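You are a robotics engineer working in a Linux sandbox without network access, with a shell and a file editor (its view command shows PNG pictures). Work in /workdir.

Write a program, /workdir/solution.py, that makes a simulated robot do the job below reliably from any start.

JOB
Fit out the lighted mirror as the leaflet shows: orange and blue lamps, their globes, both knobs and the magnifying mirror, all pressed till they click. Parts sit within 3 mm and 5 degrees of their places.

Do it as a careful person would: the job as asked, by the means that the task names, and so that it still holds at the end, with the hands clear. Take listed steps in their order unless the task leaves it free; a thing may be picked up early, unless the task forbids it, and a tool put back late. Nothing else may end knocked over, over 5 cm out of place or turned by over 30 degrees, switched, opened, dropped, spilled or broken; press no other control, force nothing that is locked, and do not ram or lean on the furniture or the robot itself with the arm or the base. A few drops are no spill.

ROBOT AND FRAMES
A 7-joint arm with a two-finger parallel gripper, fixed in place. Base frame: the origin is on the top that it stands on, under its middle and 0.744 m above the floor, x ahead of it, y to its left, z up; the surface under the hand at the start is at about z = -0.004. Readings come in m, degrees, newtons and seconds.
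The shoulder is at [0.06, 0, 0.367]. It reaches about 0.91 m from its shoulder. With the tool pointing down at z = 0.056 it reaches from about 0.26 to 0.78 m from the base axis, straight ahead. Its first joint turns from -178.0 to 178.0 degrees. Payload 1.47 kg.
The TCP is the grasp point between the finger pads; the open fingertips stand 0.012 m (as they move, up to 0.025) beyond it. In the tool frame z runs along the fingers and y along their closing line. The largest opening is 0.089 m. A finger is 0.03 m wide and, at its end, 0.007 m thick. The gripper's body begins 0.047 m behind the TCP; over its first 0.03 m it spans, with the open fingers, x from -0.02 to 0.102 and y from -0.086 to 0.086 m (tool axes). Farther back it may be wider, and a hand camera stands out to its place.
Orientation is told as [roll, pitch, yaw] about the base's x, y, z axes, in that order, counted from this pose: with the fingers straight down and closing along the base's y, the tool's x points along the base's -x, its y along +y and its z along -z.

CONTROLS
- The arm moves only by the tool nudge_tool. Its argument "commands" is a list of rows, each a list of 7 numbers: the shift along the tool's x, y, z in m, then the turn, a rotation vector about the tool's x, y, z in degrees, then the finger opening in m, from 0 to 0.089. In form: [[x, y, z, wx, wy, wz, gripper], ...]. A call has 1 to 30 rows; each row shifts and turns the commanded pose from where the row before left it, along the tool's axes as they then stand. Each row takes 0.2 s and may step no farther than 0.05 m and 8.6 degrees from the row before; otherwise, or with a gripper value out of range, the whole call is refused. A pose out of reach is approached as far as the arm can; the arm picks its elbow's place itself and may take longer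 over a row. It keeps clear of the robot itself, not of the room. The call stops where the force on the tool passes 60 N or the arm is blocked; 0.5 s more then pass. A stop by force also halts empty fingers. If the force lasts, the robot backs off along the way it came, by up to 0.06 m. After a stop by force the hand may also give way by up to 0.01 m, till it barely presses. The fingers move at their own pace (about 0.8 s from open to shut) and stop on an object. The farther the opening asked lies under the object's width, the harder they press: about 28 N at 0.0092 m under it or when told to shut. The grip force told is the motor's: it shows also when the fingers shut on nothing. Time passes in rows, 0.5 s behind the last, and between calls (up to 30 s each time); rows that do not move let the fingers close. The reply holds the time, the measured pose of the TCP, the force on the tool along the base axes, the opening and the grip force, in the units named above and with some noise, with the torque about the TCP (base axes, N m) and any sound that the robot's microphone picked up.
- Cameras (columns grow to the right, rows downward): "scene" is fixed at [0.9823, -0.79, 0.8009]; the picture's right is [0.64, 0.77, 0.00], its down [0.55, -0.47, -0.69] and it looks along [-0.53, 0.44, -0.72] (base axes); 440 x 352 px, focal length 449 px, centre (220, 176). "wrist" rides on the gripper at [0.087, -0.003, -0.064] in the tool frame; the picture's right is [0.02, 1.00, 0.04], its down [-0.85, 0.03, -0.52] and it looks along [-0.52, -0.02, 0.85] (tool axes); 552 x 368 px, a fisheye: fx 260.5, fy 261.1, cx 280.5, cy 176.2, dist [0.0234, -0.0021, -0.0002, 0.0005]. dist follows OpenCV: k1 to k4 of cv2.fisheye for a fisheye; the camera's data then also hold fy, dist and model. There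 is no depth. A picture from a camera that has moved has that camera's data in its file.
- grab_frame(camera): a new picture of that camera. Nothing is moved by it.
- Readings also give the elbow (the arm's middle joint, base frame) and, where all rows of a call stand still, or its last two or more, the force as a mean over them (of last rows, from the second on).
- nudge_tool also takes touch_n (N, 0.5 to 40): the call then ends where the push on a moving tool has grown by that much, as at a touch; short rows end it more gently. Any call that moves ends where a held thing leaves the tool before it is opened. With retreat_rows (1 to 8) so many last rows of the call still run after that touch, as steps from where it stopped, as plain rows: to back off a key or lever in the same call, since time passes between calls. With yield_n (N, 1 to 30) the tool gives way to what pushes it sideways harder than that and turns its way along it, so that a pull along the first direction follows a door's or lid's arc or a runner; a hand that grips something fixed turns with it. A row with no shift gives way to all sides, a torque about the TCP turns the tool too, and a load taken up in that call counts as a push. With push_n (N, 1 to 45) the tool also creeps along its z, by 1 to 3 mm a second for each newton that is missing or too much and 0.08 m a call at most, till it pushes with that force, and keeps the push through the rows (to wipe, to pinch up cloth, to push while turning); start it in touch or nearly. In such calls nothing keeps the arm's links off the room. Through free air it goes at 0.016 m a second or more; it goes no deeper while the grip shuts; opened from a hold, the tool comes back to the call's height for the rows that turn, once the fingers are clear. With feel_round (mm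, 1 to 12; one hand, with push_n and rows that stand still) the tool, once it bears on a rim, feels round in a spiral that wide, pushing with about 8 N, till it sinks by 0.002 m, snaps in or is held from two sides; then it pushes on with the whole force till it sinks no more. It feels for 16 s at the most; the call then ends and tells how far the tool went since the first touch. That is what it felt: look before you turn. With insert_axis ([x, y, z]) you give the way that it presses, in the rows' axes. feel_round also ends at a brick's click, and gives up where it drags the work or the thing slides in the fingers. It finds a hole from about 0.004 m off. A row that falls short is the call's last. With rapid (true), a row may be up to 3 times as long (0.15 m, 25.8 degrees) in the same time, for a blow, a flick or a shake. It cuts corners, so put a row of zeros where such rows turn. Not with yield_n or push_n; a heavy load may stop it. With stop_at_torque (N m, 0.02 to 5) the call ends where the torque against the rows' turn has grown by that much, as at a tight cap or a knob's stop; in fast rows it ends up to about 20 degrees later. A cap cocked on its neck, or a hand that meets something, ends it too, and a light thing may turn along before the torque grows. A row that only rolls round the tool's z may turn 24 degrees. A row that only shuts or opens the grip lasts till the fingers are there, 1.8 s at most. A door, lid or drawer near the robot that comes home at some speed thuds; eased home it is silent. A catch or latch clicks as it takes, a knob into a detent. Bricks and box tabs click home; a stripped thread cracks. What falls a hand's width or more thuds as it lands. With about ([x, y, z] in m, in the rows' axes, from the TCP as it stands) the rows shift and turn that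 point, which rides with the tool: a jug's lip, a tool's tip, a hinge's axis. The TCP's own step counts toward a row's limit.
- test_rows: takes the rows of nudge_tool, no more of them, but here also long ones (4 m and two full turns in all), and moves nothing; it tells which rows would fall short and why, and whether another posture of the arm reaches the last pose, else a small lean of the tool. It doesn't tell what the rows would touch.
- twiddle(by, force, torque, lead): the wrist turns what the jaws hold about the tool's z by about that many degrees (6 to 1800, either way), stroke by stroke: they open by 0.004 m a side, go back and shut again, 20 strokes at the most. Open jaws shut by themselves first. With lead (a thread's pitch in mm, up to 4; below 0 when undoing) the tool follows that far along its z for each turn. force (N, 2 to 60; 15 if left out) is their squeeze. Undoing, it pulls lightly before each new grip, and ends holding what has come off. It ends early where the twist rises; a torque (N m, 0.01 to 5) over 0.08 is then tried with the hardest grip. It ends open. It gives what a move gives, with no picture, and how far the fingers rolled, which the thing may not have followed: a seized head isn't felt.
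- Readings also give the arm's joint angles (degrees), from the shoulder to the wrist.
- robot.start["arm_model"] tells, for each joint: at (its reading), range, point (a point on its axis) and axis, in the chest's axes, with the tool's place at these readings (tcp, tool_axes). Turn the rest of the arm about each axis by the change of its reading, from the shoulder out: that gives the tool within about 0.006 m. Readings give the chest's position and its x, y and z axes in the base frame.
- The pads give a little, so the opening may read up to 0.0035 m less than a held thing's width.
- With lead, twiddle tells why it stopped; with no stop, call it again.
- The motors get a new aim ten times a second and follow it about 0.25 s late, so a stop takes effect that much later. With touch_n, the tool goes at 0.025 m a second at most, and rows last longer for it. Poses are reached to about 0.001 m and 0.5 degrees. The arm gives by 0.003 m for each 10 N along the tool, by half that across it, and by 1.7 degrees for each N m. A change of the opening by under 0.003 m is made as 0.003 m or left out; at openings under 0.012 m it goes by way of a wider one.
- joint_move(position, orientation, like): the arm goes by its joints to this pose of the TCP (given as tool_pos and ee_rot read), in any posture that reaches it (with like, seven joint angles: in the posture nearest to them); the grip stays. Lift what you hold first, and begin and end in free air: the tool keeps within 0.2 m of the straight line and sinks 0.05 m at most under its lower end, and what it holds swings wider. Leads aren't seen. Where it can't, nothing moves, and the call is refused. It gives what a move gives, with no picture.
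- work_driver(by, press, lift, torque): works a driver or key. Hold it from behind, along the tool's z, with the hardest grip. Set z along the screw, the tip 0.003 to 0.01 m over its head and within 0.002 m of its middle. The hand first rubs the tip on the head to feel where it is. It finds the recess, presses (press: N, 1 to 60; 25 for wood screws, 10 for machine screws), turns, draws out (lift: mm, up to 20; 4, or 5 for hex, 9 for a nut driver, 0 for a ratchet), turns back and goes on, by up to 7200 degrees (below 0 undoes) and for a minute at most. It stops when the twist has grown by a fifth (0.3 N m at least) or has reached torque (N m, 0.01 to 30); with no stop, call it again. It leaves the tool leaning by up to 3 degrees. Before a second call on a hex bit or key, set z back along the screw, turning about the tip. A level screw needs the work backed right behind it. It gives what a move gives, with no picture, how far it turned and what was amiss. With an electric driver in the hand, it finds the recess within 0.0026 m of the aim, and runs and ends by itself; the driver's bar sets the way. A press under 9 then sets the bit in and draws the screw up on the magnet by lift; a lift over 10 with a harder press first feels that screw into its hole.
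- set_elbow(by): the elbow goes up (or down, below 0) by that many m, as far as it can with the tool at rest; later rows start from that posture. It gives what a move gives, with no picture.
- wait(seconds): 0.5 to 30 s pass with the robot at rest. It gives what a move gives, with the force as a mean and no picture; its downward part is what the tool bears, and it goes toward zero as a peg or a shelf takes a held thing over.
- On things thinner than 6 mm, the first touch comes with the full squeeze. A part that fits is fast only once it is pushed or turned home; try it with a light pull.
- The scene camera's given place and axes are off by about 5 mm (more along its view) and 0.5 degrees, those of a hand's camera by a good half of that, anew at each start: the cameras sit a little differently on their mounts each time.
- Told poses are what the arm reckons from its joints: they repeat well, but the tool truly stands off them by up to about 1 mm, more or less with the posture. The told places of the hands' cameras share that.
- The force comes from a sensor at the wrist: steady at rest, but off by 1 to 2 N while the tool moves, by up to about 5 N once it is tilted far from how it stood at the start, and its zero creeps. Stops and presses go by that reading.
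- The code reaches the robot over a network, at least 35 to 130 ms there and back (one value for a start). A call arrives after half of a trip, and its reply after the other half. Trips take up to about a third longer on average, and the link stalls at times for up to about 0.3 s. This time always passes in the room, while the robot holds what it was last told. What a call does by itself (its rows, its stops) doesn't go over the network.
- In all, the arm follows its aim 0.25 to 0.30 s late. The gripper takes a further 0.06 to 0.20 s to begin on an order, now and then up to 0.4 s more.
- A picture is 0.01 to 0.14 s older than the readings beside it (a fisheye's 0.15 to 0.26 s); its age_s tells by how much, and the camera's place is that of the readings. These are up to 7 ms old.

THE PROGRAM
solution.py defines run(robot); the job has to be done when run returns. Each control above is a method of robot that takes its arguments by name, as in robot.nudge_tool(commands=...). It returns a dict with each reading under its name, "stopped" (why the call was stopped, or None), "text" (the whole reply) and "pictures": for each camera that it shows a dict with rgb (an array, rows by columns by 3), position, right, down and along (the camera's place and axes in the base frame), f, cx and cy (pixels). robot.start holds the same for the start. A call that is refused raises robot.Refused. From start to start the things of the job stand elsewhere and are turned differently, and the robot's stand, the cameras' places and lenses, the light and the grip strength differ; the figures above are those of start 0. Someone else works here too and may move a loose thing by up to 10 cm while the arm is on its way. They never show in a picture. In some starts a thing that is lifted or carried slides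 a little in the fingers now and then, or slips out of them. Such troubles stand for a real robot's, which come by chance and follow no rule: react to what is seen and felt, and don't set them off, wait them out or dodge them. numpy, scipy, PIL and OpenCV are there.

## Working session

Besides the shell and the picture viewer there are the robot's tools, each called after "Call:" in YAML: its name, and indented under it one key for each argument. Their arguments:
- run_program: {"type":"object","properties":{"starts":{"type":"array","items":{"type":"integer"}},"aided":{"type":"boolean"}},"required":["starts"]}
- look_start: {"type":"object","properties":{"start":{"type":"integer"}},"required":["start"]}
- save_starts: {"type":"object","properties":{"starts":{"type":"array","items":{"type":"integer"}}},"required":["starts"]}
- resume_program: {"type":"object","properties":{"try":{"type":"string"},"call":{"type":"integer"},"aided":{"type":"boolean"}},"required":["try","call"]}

Start 0 reads:
clock: 0.0
tool_pos: [0.4563, -0.0777, 0.327]
ee_rot: [0.0, 0.0, 0.1]
ft_force: [0.0, 0.0, 0.0]
torque: [0.0, 0.0, 0.0]
finger_gap: 0.0887
finger_force: 0.0
joint angles: [-99.6, -53.7, 67.5, 126.0, 48.5, 84.3, 129.1]
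elbow: [0.145, 0.2129, 0.5572]
chest position: [0.0001, -0.0, 0.3669]
chest axes: [[1.0, 0.0003, 0.0], [-0.0003, 1.0, 0.0], [0.0, 0.0, 1.0]]
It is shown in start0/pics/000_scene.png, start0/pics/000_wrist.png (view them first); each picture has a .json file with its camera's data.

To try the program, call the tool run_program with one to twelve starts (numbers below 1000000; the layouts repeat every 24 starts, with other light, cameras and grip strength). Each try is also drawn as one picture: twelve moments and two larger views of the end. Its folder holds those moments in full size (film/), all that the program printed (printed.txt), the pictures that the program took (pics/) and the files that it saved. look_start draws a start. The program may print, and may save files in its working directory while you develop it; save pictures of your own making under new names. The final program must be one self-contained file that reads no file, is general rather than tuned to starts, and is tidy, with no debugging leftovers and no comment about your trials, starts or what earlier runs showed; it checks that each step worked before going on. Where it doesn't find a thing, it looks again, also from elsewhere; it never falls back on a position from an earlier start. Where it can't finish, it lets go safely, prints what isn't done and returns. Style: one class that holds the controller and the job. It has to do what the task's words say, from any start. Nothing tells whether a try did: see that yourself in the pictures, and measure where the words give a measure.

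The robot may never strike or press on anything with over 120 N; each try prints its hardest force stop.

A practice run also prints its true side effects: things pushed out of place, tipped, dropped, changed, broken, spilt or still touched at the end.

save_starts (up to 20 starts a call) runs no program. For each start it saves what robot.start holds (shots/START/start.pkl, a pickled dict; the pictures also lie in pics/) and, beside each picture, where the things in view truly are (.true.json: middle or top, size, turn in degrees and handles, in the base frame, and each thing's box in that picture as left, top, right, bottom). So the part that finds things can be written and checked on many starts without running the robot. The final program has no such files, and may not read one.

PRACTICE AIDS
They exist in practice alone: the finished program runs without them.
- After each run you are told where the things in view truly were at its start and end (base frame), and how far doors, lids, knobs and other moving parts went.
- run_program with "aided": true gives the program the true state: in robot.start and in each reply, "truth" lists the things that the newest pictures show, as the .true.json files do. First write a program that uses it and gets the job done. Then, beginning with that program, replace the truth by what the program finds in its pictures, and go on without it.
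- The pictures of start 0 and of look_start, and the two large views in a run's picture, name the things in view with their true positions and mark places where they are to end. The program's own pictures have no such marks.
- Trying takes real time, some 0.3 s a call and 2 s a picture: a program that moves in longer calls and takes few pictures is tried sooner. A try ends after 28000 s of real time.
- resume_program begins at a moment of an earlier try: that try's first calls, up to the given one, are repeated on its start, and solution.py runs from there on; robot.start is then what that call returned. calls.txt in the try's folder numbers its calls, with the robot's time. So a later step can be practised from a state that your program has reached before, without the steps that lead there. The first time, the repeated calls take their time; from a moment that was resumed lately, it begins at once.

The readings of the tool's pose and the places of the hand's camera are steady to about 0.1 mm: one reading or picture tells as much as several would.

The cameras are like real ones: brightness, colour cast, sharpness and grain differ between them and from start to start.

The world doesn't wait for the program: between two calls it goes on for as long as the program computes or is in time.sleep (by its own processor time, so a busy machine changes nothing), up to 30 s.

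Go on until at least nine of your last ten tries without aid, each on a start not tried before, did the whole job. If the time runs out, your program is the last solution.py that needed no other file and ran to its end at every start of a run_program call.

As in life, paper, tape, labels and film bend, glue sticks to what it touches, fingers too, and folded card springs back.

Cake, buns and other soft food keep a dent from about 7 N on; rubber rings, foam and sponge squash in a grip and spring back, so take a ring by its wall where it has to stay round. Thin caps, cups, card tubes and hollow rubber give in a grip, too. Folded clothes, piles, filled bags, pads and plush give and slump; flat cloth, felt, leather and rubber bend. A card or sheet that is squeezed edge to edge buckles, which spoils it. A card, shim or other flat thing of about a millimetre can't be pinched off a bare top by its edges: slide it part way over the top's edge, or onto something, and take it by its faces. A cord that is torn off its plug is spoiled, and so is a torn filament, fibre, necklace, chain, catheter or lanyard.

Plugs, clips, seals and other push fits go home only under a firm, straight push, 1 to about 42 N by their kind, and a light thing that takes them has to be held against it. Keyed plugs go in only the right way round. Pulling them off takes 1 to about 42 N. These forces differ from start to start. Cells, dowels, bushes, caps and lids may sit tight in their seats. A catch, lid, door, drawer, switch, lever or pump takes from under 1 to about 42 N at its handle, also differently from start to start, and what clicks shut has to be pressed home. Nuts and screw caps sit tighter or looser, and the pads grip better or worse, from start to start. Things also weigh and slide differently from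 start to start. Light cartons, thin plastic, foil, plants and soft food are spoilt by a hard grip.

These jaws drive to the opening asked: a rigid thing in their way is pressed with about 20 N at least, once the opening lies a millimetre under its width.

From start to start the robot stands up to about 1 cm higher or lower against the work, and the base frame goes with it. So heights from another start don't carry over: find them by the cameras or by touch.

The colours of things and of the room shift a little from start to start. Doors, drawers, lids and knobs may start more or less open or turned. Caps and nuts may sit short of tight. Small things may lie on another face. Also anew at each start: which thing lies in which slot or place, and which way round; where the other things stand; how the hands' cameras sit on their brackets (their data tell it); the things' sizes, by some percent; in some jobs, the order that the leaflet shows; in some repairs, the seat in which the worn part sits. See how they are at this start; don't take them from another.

View /workdir/start0/pics/000_scene.png

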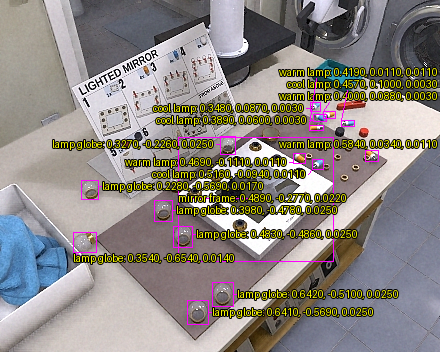

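View /workdir/start0/pics/000_wrist.png

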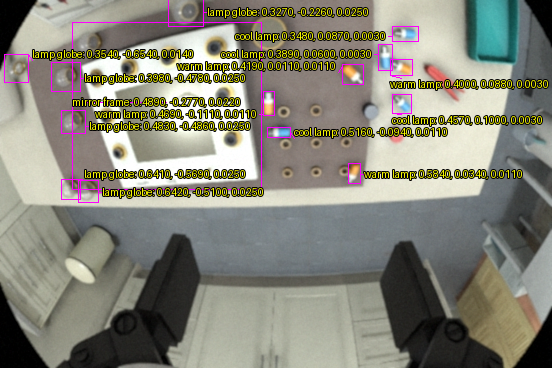

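```bash
cd /workdir; ls -laR . | head -50; cat start0/pics/*.json; nproc; free -g; python3 -c "import cv2, scipy, numpy; print(cv2.__version__, scipy.__version__, numpy.__version__)"; pip list 2>/dev/null
```

```text
.:
total 16
drwxr-xr-x  4 agent agent 4096 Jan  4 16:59 .
drwxr-xr-x 22 root  root  4096 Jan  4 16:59 ..
drwxr-xr-x  2 agent agent 4096 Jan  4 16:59 pics
drwxr-xr-x  3 agent agent 4096 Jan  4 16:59 start0

./pics:
total 8
drwxr-xr-x 2 agent agent 4096 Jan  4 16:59 .
drwxr-xr-x 4 agent agent 4096 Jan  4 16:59 ..

./start0:
total 12
drwxr-xr-x 3 agent agent 4096 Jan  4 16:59 .
drwxr-xr-x 4 agent agent 4096 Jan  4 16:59 ..
drwxr-xr-x 2 agent agent 4096 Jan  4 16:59 pics

./start0/pics:
total 632
drwxr-xr-x 2 agent agent   4096 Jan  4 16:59 .
drwxr-xr-x 3 agent agent   4096 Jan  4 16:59 ..
-rw-r--r-- 1 agent agent    195 Jan  1  1970 000_scene.json
-rw-r--r-- 1 agent agent 310458 Jan  1  1970 000_scene.png
-rw-r--r-- 1 agent agent    278 Jan  1  1970 000_wrist.json
-rw-r--r-- 1 agent agent 316759 Jan  1  1970 000_wrist.png
{"position": [0.9823, -0.79, 0.8009], "right": [0.6435, 0.7654, 0.0], "down": [0.5533, -0.4652, -0.691], "along": [-0.5289, 0.4447, -0.7229], "f": 448.7, "cx": 220.0, "cy": 176.0, "age_s": 0.017}{"position": [0.3688, -0.0813, 0.3902], "right": [-0.0178, 0.9992, -0.0356], "down": [0.8527, 0.0338, 0.5213], "along": [0.5221, -0.0212, -0.8527], "f": 260.5, "cx": 280.5, "cy": 176.2, "fy": 261.1, "dist": [0.0234, -0.0021, -0.0002, 0.0005], "model": "fisheye", "age_s": 0.183}2
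               total        used        free      shared  buff/cache   available
Mem:               3           0           3           0           0           3
Swap:              0           0           0
4.12.0 1.16.1 2.3.5
```

Call:
save_starts:
  starts: [0,1,2,3,4,5,6,7]

```text
shots/0: start.pkl, pics/000_scene.true.json, pics/000_wrist.true.json
shots/1: start.pkl, pics/000_scene.true.json, pics/000_wrist.true.json
shots/2: start.pkl, pics/000_scene.true.json, pics/000_wrist.true.json
shots/3: start.pkl, pics/000_scene.true.json, pics/000_wrist.true.json
shots/4: start.pkl, pics/000_scene.true.json, pics/000_wrist.true.json
shots/5: start.pkl, pics/000_scene.true.json, pics/000_wrist.true.json
shots/6: start.pkl, pics/000_scene.true.json, pics/000_wrist.true.json
shots/7: start.pkl, pics/000_scene.true.json, pics/000_wrist.true.json
```

Call:
look_start:
  start: 1

```text
clock: 0.0
tool_pos: [0.1626, -0.3292, 0.3587]
ee_rot: [0.0, 0.0, 0.0]
ft_force: [0.0, 0.0, 0.0]
torque: [0.0, 0.0, 0.0]
finger_gap: 0.0889
finger_force: 0.0
joint angles: [-79.7, -25.7, 6.0, 136.2, 2.8, 69.4, 104.7]
elbow: [0.0511, 0.08, 0.654]
chest position: [-0.0, -0.0001, 0.3669]
chest axes: [[1.0, 0.0001, 0.0], [-0.0001, 1.0, 0.0], [0.0, 0.0, 1.0]]
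pictures: runs/002_start1/pics/000_scene.png, runs/002_start1/pics/000_wrist.png
```

```bash
cd /workdir; ls -R shots/0; python3 -c "
import json,pickle
for n in ['scene','wrist']:
    d=json.load(open(f'shots/0/pics/000_{n}.true.json'))
    print(type(d))
    for x in (d if isinstance(d,list) else d.items()): print(x)
s=pickle.load(open('shots/0/start.pkl','rb'))
for k,v in s.items():
    if k!='pictures': print(k,v)
print({k:{a:(b if a!='rgb' else b.shape) for a,b in v.items()} for k,v in s['pictures'].items()})
"
```

```text
shots/0:
pics
start.pkl

shots/0/pics:
000_scene.json
000_scene.png
000_scene.true.json
000_wrist.json
000_wrist.png
000_wrist.true.json
<class 'dict'>
('time_s', 0.0)
('things', [{'name': 'mirror frame', 'centre': [0.489, -0.277, 0.022], 'size': [0.273, 0.244, 0.037], 'yaw': 97.0, 'tilt': 0, 'foot_top_z': [0.004, 0.041], 'box': [178, 137, 333, 261]}, {'name': 'warm lamp', 'centre': [0.4, 0.088, 0.003], 'size': [0.015, 0.015, 0.035], 'yaw': 161.0, 'tilt': 91, 'foot_top_z': [-0.006, 0.012], 'box': [323, 111, 335, 118]}, {'name': 'lamp globe', 'centre': [0.641, -0.569, 0.025], 'size': [0.039, 0.039, 0.042], 'yaw': -23.0, 'tilt': 0, 'foot_top_z': [0.004, 0.046], 'box': [187, 300, 208, 324]}, {'name': 'cool lamp', 'centre': [0.348, 0.087, 0.003], 'size': [0.015, 0.015, 0.035], 'yaw': 11.0, 'tilt': 91, 'foot_top_z': [-0.006, 0.012], 'box': [310, 102, 320, 111]}, {'name': 'lamp globe', 'centre': [0.642, -0.51, 0.025], 'size': [0.039, 0.039, 0.042], 'yaw': -94.0, 'tilt': 0, 'foot_top_z': [0.004, 0.046], 'box': [212, 282, 233, 306]}, {'name': 'warm lamp', 'centre': [0.469, -0.111, 0.011], 'size': [0.015, 0.015, 0.035], 'yaw': 85.0, 'tilt': 91, 'foot_top_z': [0.002, 0.02], 'box': [293, 153, 305, 163]}, {'name': 'lamp globe', 'centre': [0.354, -0.654, 0.014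], 'size': [0.039, 0.039, 0.042], 'yaw': 177.0, 'tilt': 92, 'foot_top_z': [-0.012, 0.04], 'box': [73, 232, 96, 252]}, {'name': 'cool lamp', 'centre': [0.389, 0.06, 0.003], 'size': [0.015, 0.015, 0.035], 'yaw': 104.0, 'tilt': 91, 'foot_top_z': [-0.007, 0.014], 'box': [313, 114, 326, 121]}, {'name': 'lamp globe', 'centre': [0.398, -0.478, 0.025], 'size': [0.039, 0.039, 0.042], 'yaw': 18.0, 'tilt': 0, 'foot_top_z': [0.004, 0.046], 'box': [154, 200, 172, 221]}, {'name': 'cool lamp', 'centre': [0.516, -0.094, 0.011], 'size': [0.015, 0.015, 0.035], 'yaw': 179.0, 'tilt': 91, 'foot_top_z': [0.002, 0.02], 'box': [312, 159, 323, 169]}, {'name': 'lamp globe', 'centre': [0.228, -0.569, 0.017], 'size': [0.039, 0.039, 0.042], 'yaw': 171.0, 'tilt': 0, 'foot_top_z': [-0.004, 0.038], 'box': [81, 180, 98, 199]}, {'name': 'warm lamp', 'centre': [0.584, 0.034, 0.011], 'size': [0.015, 0.015, 0.035], 'yaw': 84.0, 'tilt': 91, 'foot_top_z': [0.002, 0.02], 'box': [365, 150, 378, 161]}, {'name': 'lamp globe', 'centre': [0.483, -0.486, 0.025], 'size': [0.039, 0.039, 0.042], 'yaw': -150.0, 'tilt': 0, 'foot_top_z': [0.004, 0.046], 'box': [173, 226, 192, 247]}, {'name': 'cool lamp', 'centre': [0.457, 0.1, 0.003], 'size': [0.015, 0.015, 0.035], 'yaw': 141.0, 'tilt': 91, 'foot_top_z': [-0.006, 0.012], 'box': [341, 120, 354, 126]}, {'name': 'lamp globe', 'centre': [0.327, -0.226, 0.025], 'size': [0.039, 0.039, 0.042], 'yaw': 118.0, 'tilt': 0, 'foot_top_z': [0.004, 0.046], 'box': [220, 136, 235, 154]}, {'name': 'warm lamp', 'centre': [0.419, 0.011, 0.011], 'size': [0.015, 0.015, 0.035], 'yaw': 148.0, 'tilt': 91, 'foot_top_z': [0.002, 0.02], 'box': [309, 125, 323, 130]}])
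<class 'dict'>
('time_s', 0.0)
('things', [{'name': 'mirror frame', 'centre': [0.489, -0.277, 0.022], 'size': [0.273, 0.244, 0.037], 'yaw': 97.0, 'tilt': 0, 'foot_top_z': [0.004, 0.041], 'box': [72, 22, 261, 189]}, {'name': 'warm lamp', 'centre': [0.4, 0.088, 0.003], 'size': [0.015, 0.015, 0.035], 'yaw': 161.0, 'tilt': 91, 'foot_top_z': [-0.006, 0.012], 'box': [390, 59, 412, 75]}, {'name': 'lamp globe', 'centre': [0.641, -0.569, 0.025], 'size': [0.039, 0.039, 0.042], 'yaw': -23.0, 'tilt': 0, 'foot_top_z': [0.004, 0.046], 'box': [61, 179, 80, 199]}, {'name': 'cool lamp', 'centre': [0.348, 0.087, 0.003], 'size': [0.015, 0.015, 0.035], 'yaw': 11.0, 'tilt': 91, 'foot_top_z': [-0.006, 0.012], 'box': [392, 26, 418, 41]}, {'name': 'lamp globe', 'centre': [0.642, -0.51, 0.025], 'size': [0.039, 0.039, 0.042], 'yaw': -94.0, 'tilt': 0, 'foot_top_z': [0.004, 0.046], 'box': [78, 180, 98, 202]}, {'name': 'warm lamp', 'centre': [0.469, -0.111, 0.011], 'size': [0.015, 0.015, 0.035], 'yaw': 85.0, 'tilt': 91, 'foot_top_z': [0.002, 0.02], 'box': [263, 91, 274, 115]}, {'name': 'lamp globe', 'centre': [0.354, -0.654, 0.014], 'size': [0.039, 0.039, 0.042], 'yaw': 177.0, 'tilt': 92, 'foot_top_z': [-0.012, 0.04], 'box': [4, 54, 28, 82]}, {'name': 'cool lamp', 'centre': [0.389, 0.06, 0.003], 'size': [0.015, 0.015, 0.035], 'yaw': 104.0, 'tilt': 91, 'foot_top_z': [-0.007, 0.014], 'box': [378, 44, 392, 70]}, {'name': 'lamp globe', 'centre': [0.398, -0.478, 0.025], 'size': [0.039, 0.039, 0.042], 'yaw': 18.0, 'tilt': 0, 'foot_top_z': [0.004, 0.046], 'box': [51, 62, 80, 91]}, {'name': 'cool lamp', 'centre': [0.516, -0.094, 0.011], 'size': [0.015, 0.015, 0.035], 'yaw': 179.0, 'tilt': 91, 'foot_top_z': [0.002, 0.02], 'box': [267, 127, 290, 137]}, {'name': 'lamp globe', 'centre': [0.228, -0.569, 0.017],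 'size': [0.039, 0.039, 0.042], 'yaw': 171.0, 'tilt': 0, 'foot_top_z': [-0.004, 0.038]}, {'name': 'warm lamp', 'centre': [0.584, 0.034, 0.011], 'size': [0.015, 0.015, 0.035], 'yaw': 84.0, 'tilt': 91, 'foot_top_z': [0.002, 0.02], 'box': [348, 163, 360, 183]}, {'name': 'lamp globe', 'centre': [0.483, -0.486, 0.025], 'size': [0.039, 0.039, 0.042], 'yaw': -150.0, 'tilt': 0, 'foot_top_z': [0.004, 0.046], 'box': [61, 110, 85, 133]}, {'name': 'cool lamp', 'centre': [0.457, 0.1, 0.003], 'size': [0.015, 0.015, 0.035], 'yaw': 141.0, 'tilt': 91, 'foot_top_z': [-0.006, 0.012], 'box': [392, 94, 411, 113]}, {'name': 'lamp globe', 'centre': [0.327, -0.226, 0.025], 'size': [0.039, 0.039, 0.042], 'yaw': 118.0, 'tilt': 0, 'foot_top_z': [0.004, 0.046], 'box': [168, -6, 203, 26]}, {'name': 'warm lamp', 'centre': [0.419, 0.011, 0.011], 'size': [0.015, 0.015, 0.035], 'yaw': 148.0, 'tilt': 91, 'foot_top_z': [0.002, 0.02], 'box': [342, 64, 363, 84]}])
stopped None
text clock: 0.0
tool_pos: [0.4563, -0.0777, 0.327]
ee_rot: [0.0, 0.0, 0.1]
ft_force: [0.0, 0.0, 0.0]
torque: [0.0, 0.0, 0.0]
finger_gap: 0.0887
finger_force: 0.0
joint angles: [-99.6, -53.7, 67.5, 126.0, 48.5, 84.3, 129.1]
elbow: [0.145, 0.2129, 0.5572]
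chest position: [0.0001, -0.0, 0.3669]
chest axes: [[1.0, 0.0003, 0.0], [-0.0003, 1.0, 0.0], [0.0, 0.0, 1.0]]
clock 0.0
tool_pos [0.4563, -0.0777, 0.327]
ee_rot [0.0, 0.0, 0.1]
ft_force [0.0, 0.0, 0.0]
torque [0.0, 0.0, 0.0]
finger_gap 0.0887
finger_force 0.0
joint angles [-99.6, -53.7, 67.5, 126.0, 48.5, 84.3, 129.1]
elbow [0.145, 0.2129, 0.5572]
chest position [0.0001, -0.0, 0.3669]
chest axes [[1.0, 0.0003, 0.0], [-0.0003, 1.0, 0.0], [0.0, 0.0, 1.0]]
arm_model {'at': [-99.57, -53.7, 67.55, 126.04, 48.45, 84.25, 129.08], 'range': [[-175.0, 175.0], [-116.0, 118.0], [-175.0, 175.0], [-3.0, 181.0], [-175.0, 175.0], [-95.0, 178.0], [-175.0, 175.0]], 'point': [[0.06, 0.0, 0.0], [0.06, 0.0, 0.0], [0.0993, 0.2329, 0.1735], [0.1451, 0.2131, 0.1896], [0.4084, -0.0187, 0.2067], [0.4084, -0.0187, 0.2067], [0.4563, -0.0778, 0.1098]], 'axis': [[0.0, 0.0, 1.0], [0.9861, -0.1662, 0.0], [0.134, 0.7947, 0.592], [0.4675, 0.476, -0.7449], [0.6277, -0.7721, -0.0994], [0.7759, 0.6309, -0.0002], [0.0003, -0.0008, -1.0]], 'slides': [False, False, False, False, False, False, False], 'tcp': [0.4564, -0.0779, -0.04], 'tool_axes': [[-1.0, -0.0006, -0.0003], [-0.0006, 1.0, -0.0008], [0.0003, -0.0008, -1.0]]}
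{'scene': {'position': array([ 0.9823, -0.79  ,  0.8009]), 'right': array([0.6435, 0.7654, 0.    ]), 'down': array([ 0.5533, -0.4652, -0.691 ]), 'along': array([-0.5289,  0.4447, -0.7229]), 'f': 448.7, 'cx': 220.0, 'cy': 176.0, 'age_s': 0.017, 'rgb': (352, 440, 3)}, 'wrist': {'position': array([ 0.3688, -0.0813,  0.3902]), 'right': array([-0.0178,  0.9992, -0.0356]), 'down': array([0.8527, 0.0338, 0.5213]), 'along': array([ 0.5221, -0.0212, -0.8527]), 'f': 260.5, 'cx': 280.5, 'cy': 176.2, 'fy': 261.1, 'dist': array([ 0.0234, -0.0021, -0.0002,  0.0005]), 'model': 'fisheye', 'age_s': 0.183, 'rgb': (368, 552, 3)}}
```

```bash
cd /workdir; mkdir -p v; cat > up.py <<'E'
import sys,cv2
f=sys.argv[1]; s=float(sys.argv[2]); im=cv2.imread(f)
if len(sys.argv)>4:
    x0,y0,x1,y1=map(int,sys.argv[4:8]); im=im[y0:y1,x0:x1]
cv2.imwrite(sys.argv[3],cv2.resize(im,None,fx=s,fy=s,interpolation=cv2.INTER_CUBIC))
E
python3 up.py shots/0/pics/000_scene.png 3 v/a.png; python3 up.py shots/0/pics/000_wrist.png 2.5 v/b.png
```

```text
(no output)
```

View /workdir/v/a.png

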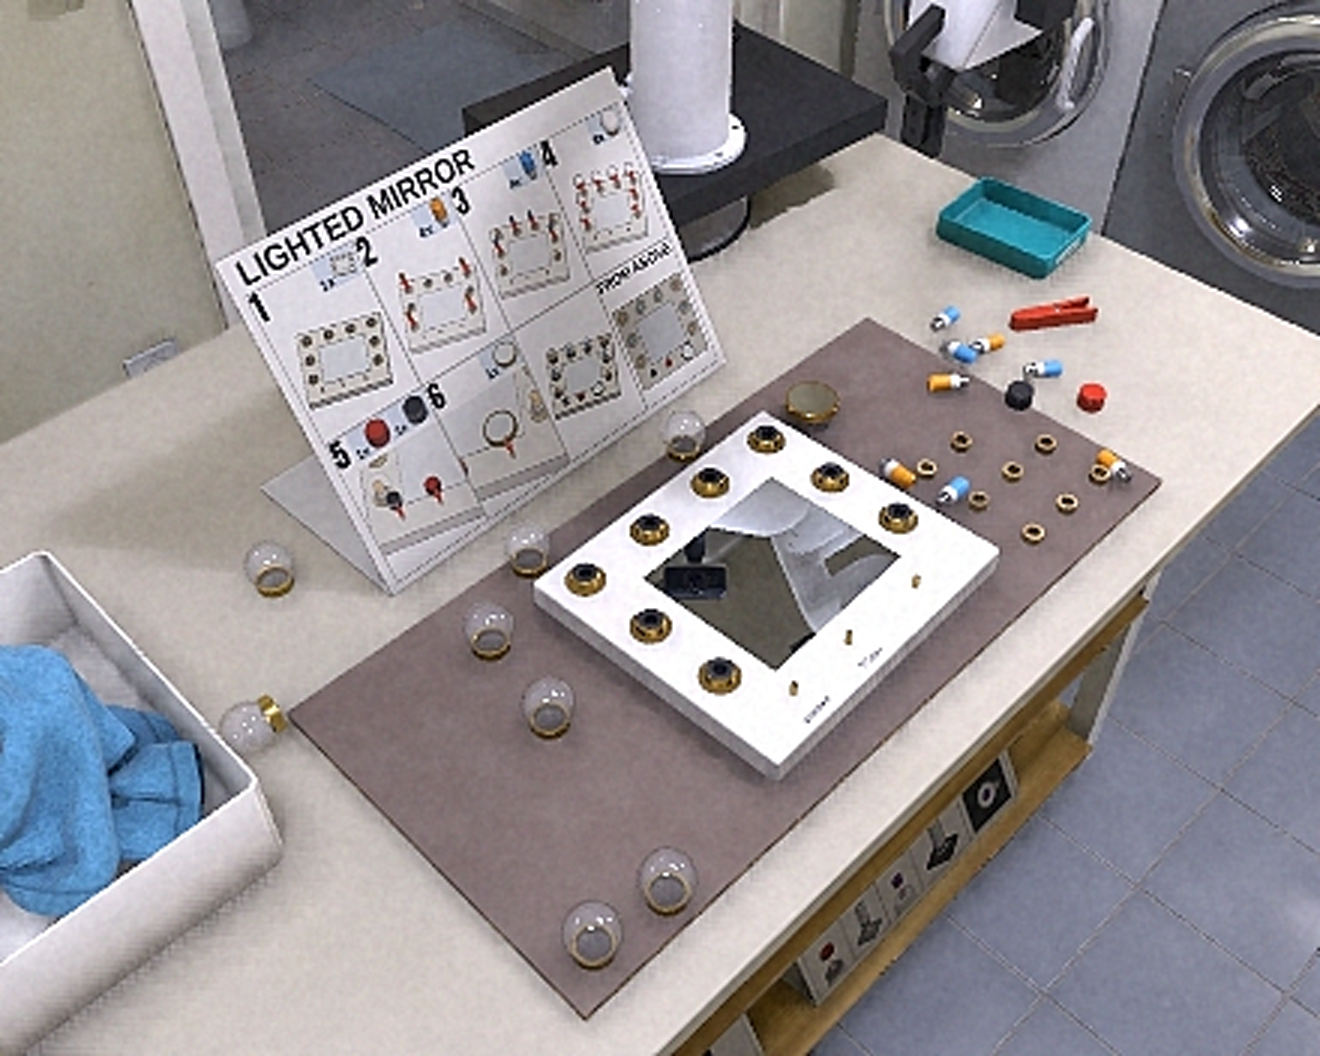

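View /workdir/v/b.png

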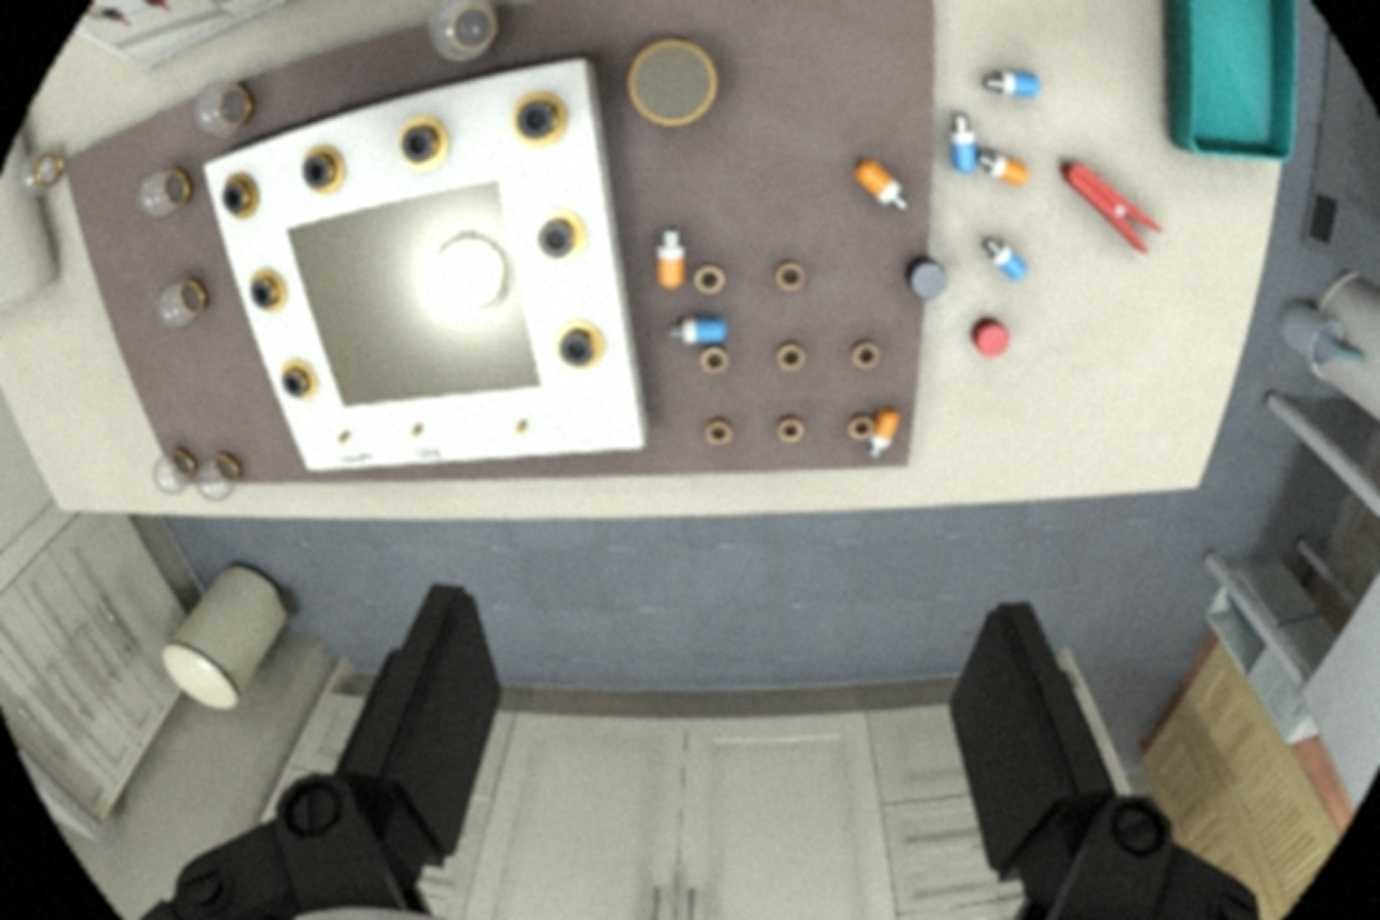

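Call:
save_starts:
  starts: [8,9,10,11,12,13,14,15,16,17,18,19,20,21,22,23]

```text
shots/8: start.pkl, pics/000_scene.true.json, pics/000_wrist.true.json
shots/9: start.pkl, pics/000_scene.true.json, pics/000_wrist.true.json
shots/10: start.pkl, pics/000_scene.true.json, pics/000_wrist.true.json
start 11: the simulator could not run this start; take another
shots/12: start.pkl, pics/000_scene.true.json, pics/000_wrist.true.json
shots/13: start.pkl, pics/000_scene.true.json, pics/000_wrist.true.json
shots/14: start.pkl, pics/000_scene.true.json, pics/000_wrist.true.json
shots/15: start.pkl, pics/000_scene.true.json, pics/000_wrist.true.json
shots/16: start.pkl, pics/000_scene.true.json, pics/000_wrist.true.json
shots/17: start.pkl, pics/000_scene.true.json, pics/000_wrist.true.json
shots/18: start.pkl, pics/000_scene.true.json, pics/000_wrist.true.json
shots/19: start.pkl, pics/000_scene.true.json, pics/000_wrist.true.json
shots/20: start.pkl, pics/000_scene.true.json, pics/000_wrist.true.json
shots/21: start.pkl, pics/000_scene.true.json, pics/000_wrist.true.json
shots/22: start.pkl, pics/000_scene.true.json, pics/000_wrist.true.json
shots/23: start.pkl, pics/000_scene.true.json, pics/000_wrist.true.json
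```

```bash
cd /workdir; cat > mont.py <<'E'
import sys,cv2,numpy as np
def mont(files,out,cols=3,s=1.0,labels=None):
    ims=[cv2.imread(f) if isinstance(f,str) else f for f in files]
    ims=[cv2.resize(i,None,fx=s,fy=s,interpolation=cv2.INTER_CUBIC) for i in ims]
    h=max(i.shape[0] for i in ims); w=max(i.shape[1] for i in ims)
    rows=(len(ims)+cols-1)//cols
    M=np.zeros((rows*h,cols*w,3),np.uint8)
    for k,i in enumerate(ims):
        r,c=divmod(k,cols); M[r*h:r*h+i.shape[0],c*w:c*w+i.shape[1]]=i
        t=labels[k] if labels else (files[k][-24:] if isinstance(files[k],str) else str(k))
        cv2.putText(M,str(t),(c*w+3,r*h+14),cv2.FONT_HERSHEY_SIMPLEX,0.45,(0,255,255),1)
    cv2.imwrite(out,M)
if __name__=='__main__':
    mont(sys.argv[4:],sys.argv[1],int(sys.argv[2]),float(sys.argv[3]))
E
python3 mont.py v/a.png 2 2 shots/{1,2,3,4}/pics/000_scene.png
```

```text
(no output)
```

View /workdir/v/a.png

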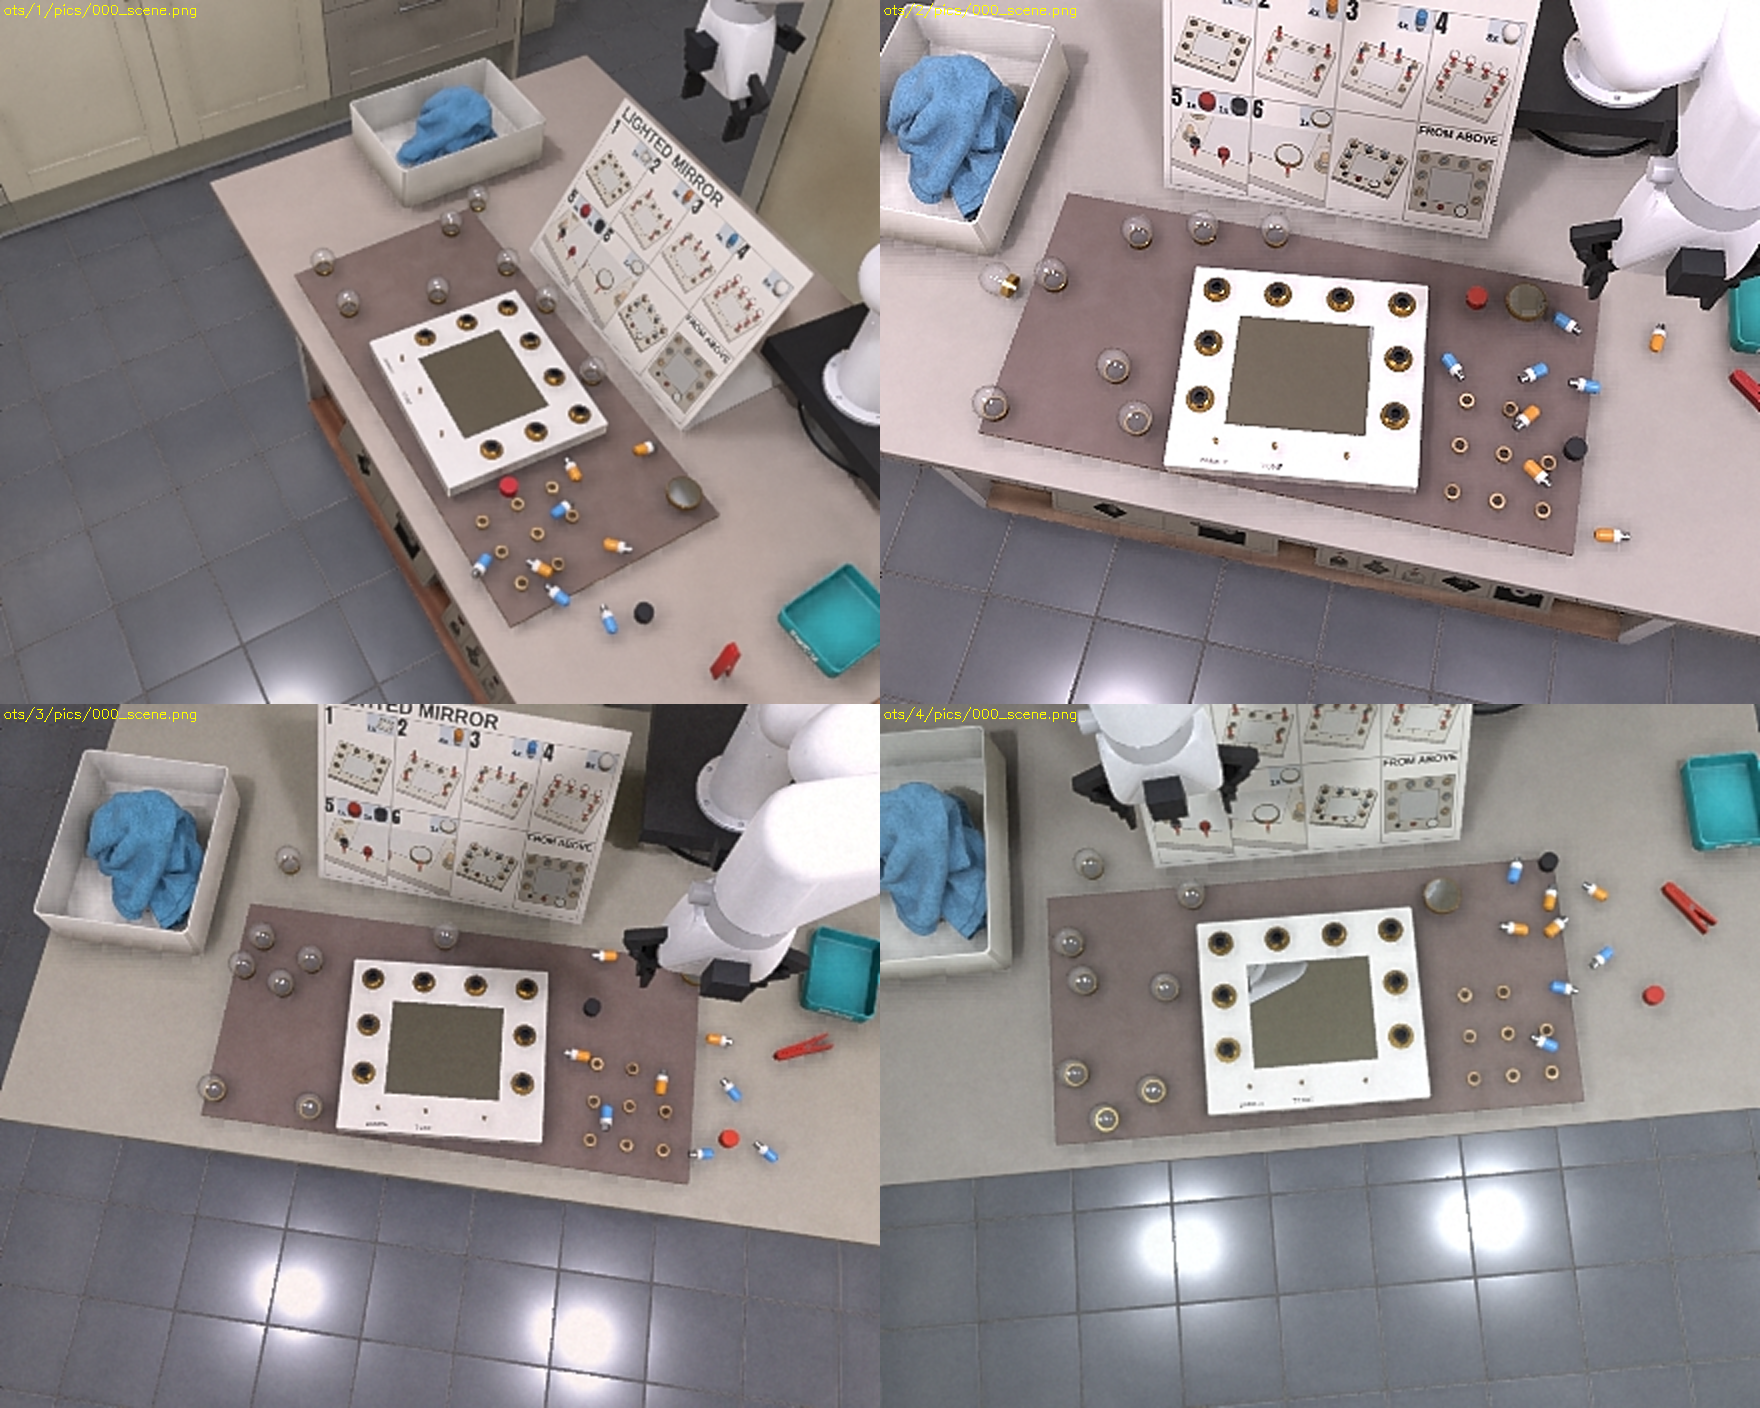

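```bash
cd /workdir; python3 mont.py v/a.png 4 1 shots/{5,6,7,8,9,10,12,13,14,15,16,17,18,19,20,21,22,23}/pics/000_scene.png; python3 -c "
import json,pickle,os,numpy as np
names=set()
for s in range(24):
    if not os.path.exists(f'shots/{s}/start.pkl'): continue
    T={}
    for n in ['scene','wrist']:
        for t in json.load(open(f'shots/{s}/pics/000_{n}.true.json'))['things']:
            T[(t['name'],tuple(t.get('centre',t.get('top'))))]=t
    st=pickle.load(open(f'shots/{s}/start.pkl','rb'))
    T=list(T.values())
    names|={t['name'] for t in T}
    fr=[t for t in T if t['name']=='mirror frame'][0]
    g=[t for t in T if 'globe' in t['name']]; l=[t for t in T if t['name'].endswith(' lamp')]
    R=lambda L:(round(min(np.hypot(*t['centre'][:2]) for t in L),2),round(max(np.hypot(*t['centre'][:2]) for t in L),2))
    print(s,st['tool_pos'],fr['centre'],fr['size'],fr['yaw'],'G',len(g),sum(t['tilt']>20 for t in g),[t['tilt'] for t in g if t['tilt']>2],g[0]['size'],[float(x) for x in R(g)],'L',len(l),sum(t['tilt']>20 for t in l),l[0]['size'],[float(x) for x in R(l)])
print(names)
"
```

```text
0 [0.4563, -0.0777, 0.327] [0.489, -0.277, 0.022] [0.273, 0.244, 0.037] 97.0 G 7 1 [92] [0.039, 0.039, 0.042] [0.4, 0.86] L 8 8 [0.015, 0.015, 0.035] [0.36, 0.58]
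1 [0.1626, -0.3292, 0.3587] [0.509, -0.262, 0.024] [0.278, 0.248, 0.038] 92.0 G 7 0 [] [0.039, 0.039, 0.043] [0.42, 0.87] L 8 8 [0.015, 0.015, 0.036] [0.35, 0.63]
2 [0.4618, -0.0265, 0.288] [0.466, -0.336, 0.019] [0.276, 0.246, 0.037] 91.0 G 7 0 [] [0.039, 0.039, 0.043] [0.48, 0.87] L 8 8 [0.015, 0.015, 0.035] [0.37, 0.61]
3 [0.4509, -0.1052, 0.324] [0.471, -0.354, 0.018] [0.275, 0.245, 0.037] 95.0 G 7 0 [] [0.039, 0.039, 0.043] [0.49, 0.87] L 8 8 [0.015, 0.015, 0.035] [0.33, 0.56]
4 [0.3048, -0.4155, 0.2741] [0.481, -0.314, 0.023] [0.272, 0.243, 0.037] 85.0 G 7 0 [] [0.039, 0.039, 0.042] [0.54, 0.82] L 8 8 [0.015, 0.015, 0.035] [0.34, 0.57]
5 [-0.0495, -0.3736, 0.2908] [0.493, -0.375, 0.021] [0.28, 0.25, 0.038] 87.0 G 7 0 [] [0.04, 0.04, 0.043] [0.65, 0.87] L 8 8 [0.015, 0.015, 0.036] [0.4, 0.62]
6 [0.4715, -0.2505, 0.292] [0.49, -0.304, 0.018] [0.277, 0.247, 0.038] 106.0 G 7 0 [] [0.039, 0.039, 0.043] [0.65, 0.86] L 8 8 [0.015, 0.015, 0.036] [0.38, 0.62]
7 [0.0775, -0.3779, 0.273] [0.457, -0.356, 0.017] [0.261, 0.233, 0.035] 91.0 G 7 0 [] [0.037, 0.037, 0.041] [0.53, 0.77] L 8 8 [0.014, 0.014, 0.034] [0.4, 0.63]
8 [0.2973, -0.3116, 0.3299] [0.406, -0.394, 0.025] [0.279, 0.249, 0.038] 90.0 G 7 0 [] [0.039, 0.039, 0.043] [0.64, 0.84] L 8 8 [0.015, 0.015, 0.036] [0.32, 0.59]
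9 [0.1095, -0.5046, 0.3349] [0.375, -0.394, 0.025] [0.263, 0.235, 0.036] 87.0 G 7 0 [] [0.037, 0.037, 0.041] [0.61, 0.8] L 8 8 [0.014, 0.014, 0.034] [0.24, 0.55]
10 [0.1832, -0.3167, 0.3467] [0.459, -0.312, 0.025] [0.263, 0.234, 0.036] 95.0 G 7 0 [] [0.037, 0.037, 0.041] [0.47, 0.83] L 8 8 [0.014, 0.014, 0.034] [0.34, 0.56]
12 [0.3932, -0.244, 0.3523] [0.389, -0.436, 0.02] [0.276, 0.246, 0.037] 79.0 G 7 1 [92] [0.039, 0.039, 0.043] [0.46, 0.84] L 8 8 [0.015, 0.015, 0.035] [0.27, 0.55]
13 [0.4599, -0.0559, 0.3423] [0.493, -0.305, 0.02] [0.261, 0.233, 0.035] 107.0 G 7 2 [80, 92] [0.037, 0.037, 0.041] [0.52, 0.86] L 8 8 [0.014, 0.014, 0.034] [0.4, 0.63]
14 [0.4447, -0.1268, 0.3115] [0.507, -0.373, 0.022] [0.274, 0.244, 0.037] 93.0 G 7 0 [] [0.039, 0.039, 0.043] [0.49, 0.88] L 8 8 [0.015, 0.015, 0.035] [0.41, 0.62]
15 [0.4579, -0.0697, 0.3166] [0.564, 0.017, 0.022] [0.267, 0.239, 0.036] 135.0 G 7 0 [] [0.038, 0.038, 0.042] [0.61, 0.85] L 8 8 [0.014, 0.014, 0.034] [0.25, 0.58]
16 [0.4665, -0.2599, 0.2575] [0.465, -0.391, 0.025] [0.273, 0.244, 0.037] 100.0 G 7 0 [] [0.039, 0.039, 0.042] [0.67, 0.82] L 8 8 [0.015, 0.015, 0.035] [0.35, 0.63]
17 [0.1531, -0.3561, 0.2566] [0.39, -0.394, 0.021] [0.259, 0.232, 0.035] 86.0 G 7 0 [] [0.037, 0.037, 0.04] [0.64, 0.83] L 8 8 [0.014, 0.014, 0.033] [0.32, 0.55]
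18 [0.2085, -0.4415, 0.3213] [0.474, -0.294, 0.016] [0.268, 0.239, 0.036] 98.0 G 7 1 [92] [0.038, 0.038, 0.042] [0.43, 0.82] L 8 8 [0.014, 0.014, 0.034] [0.35, 0.62]
19 [0.3013, -0.1981, 0.3269] [0.501, -0.312, 0.025] [0.268, 0.239, 0.036] 96.0 G 7 0 [] [0.038, 0.038, 0.042] [0.46, 0.84] L 8 8 [0.014, 0.014, 0.034] [0.46, 0.61]
20 [0.3266, -0.1713, 0.2979] [0.468, -0.289, 0.018] [0.265, 0.237, 0.036] 92.0 G 7 0 [] [0.038, 0.038, 0.041] [0.66, 0.88] L 8 8 [0.014, 0.014, 0.034] [0.45, 0.58]
21 [0.2199, -0.3387, 0.2718] [0.46, -0.356, 0.019] [0.269, 0.241, 0.037] 90.0 G 7 0 [] [0.038, 0.038, 0.042] [0.53, 0.87] L 8 8 [0.014, 0.014, 0.035] [0.38, 0.61]
22 [0.1332, -0.3317, 0.3093] [0.362, -0.31, 0.019] [0.267, 0.238, 0.036] 92.0 G 7 2 [92, 92] [0.038, 0.038, 0.041] [0.43, 0.85] L 8 8 [0.014, 0.014, 0.034] [0.2, 0.53]
23 [0.0258, -0.5083, 0.3151] [0.466, -0.359, 0.02] [0.274, 0.245, 0.037] 91.0 G 7 1 [92] [0.039, 0.039, 0.043] [0.54, 0.82] L 8 8 [0.015, 0.015, 0.035] [0.36, 0.63]
{'lamp globe', 'warm lamp', 'mirror frame', 'cool lamp'}
```

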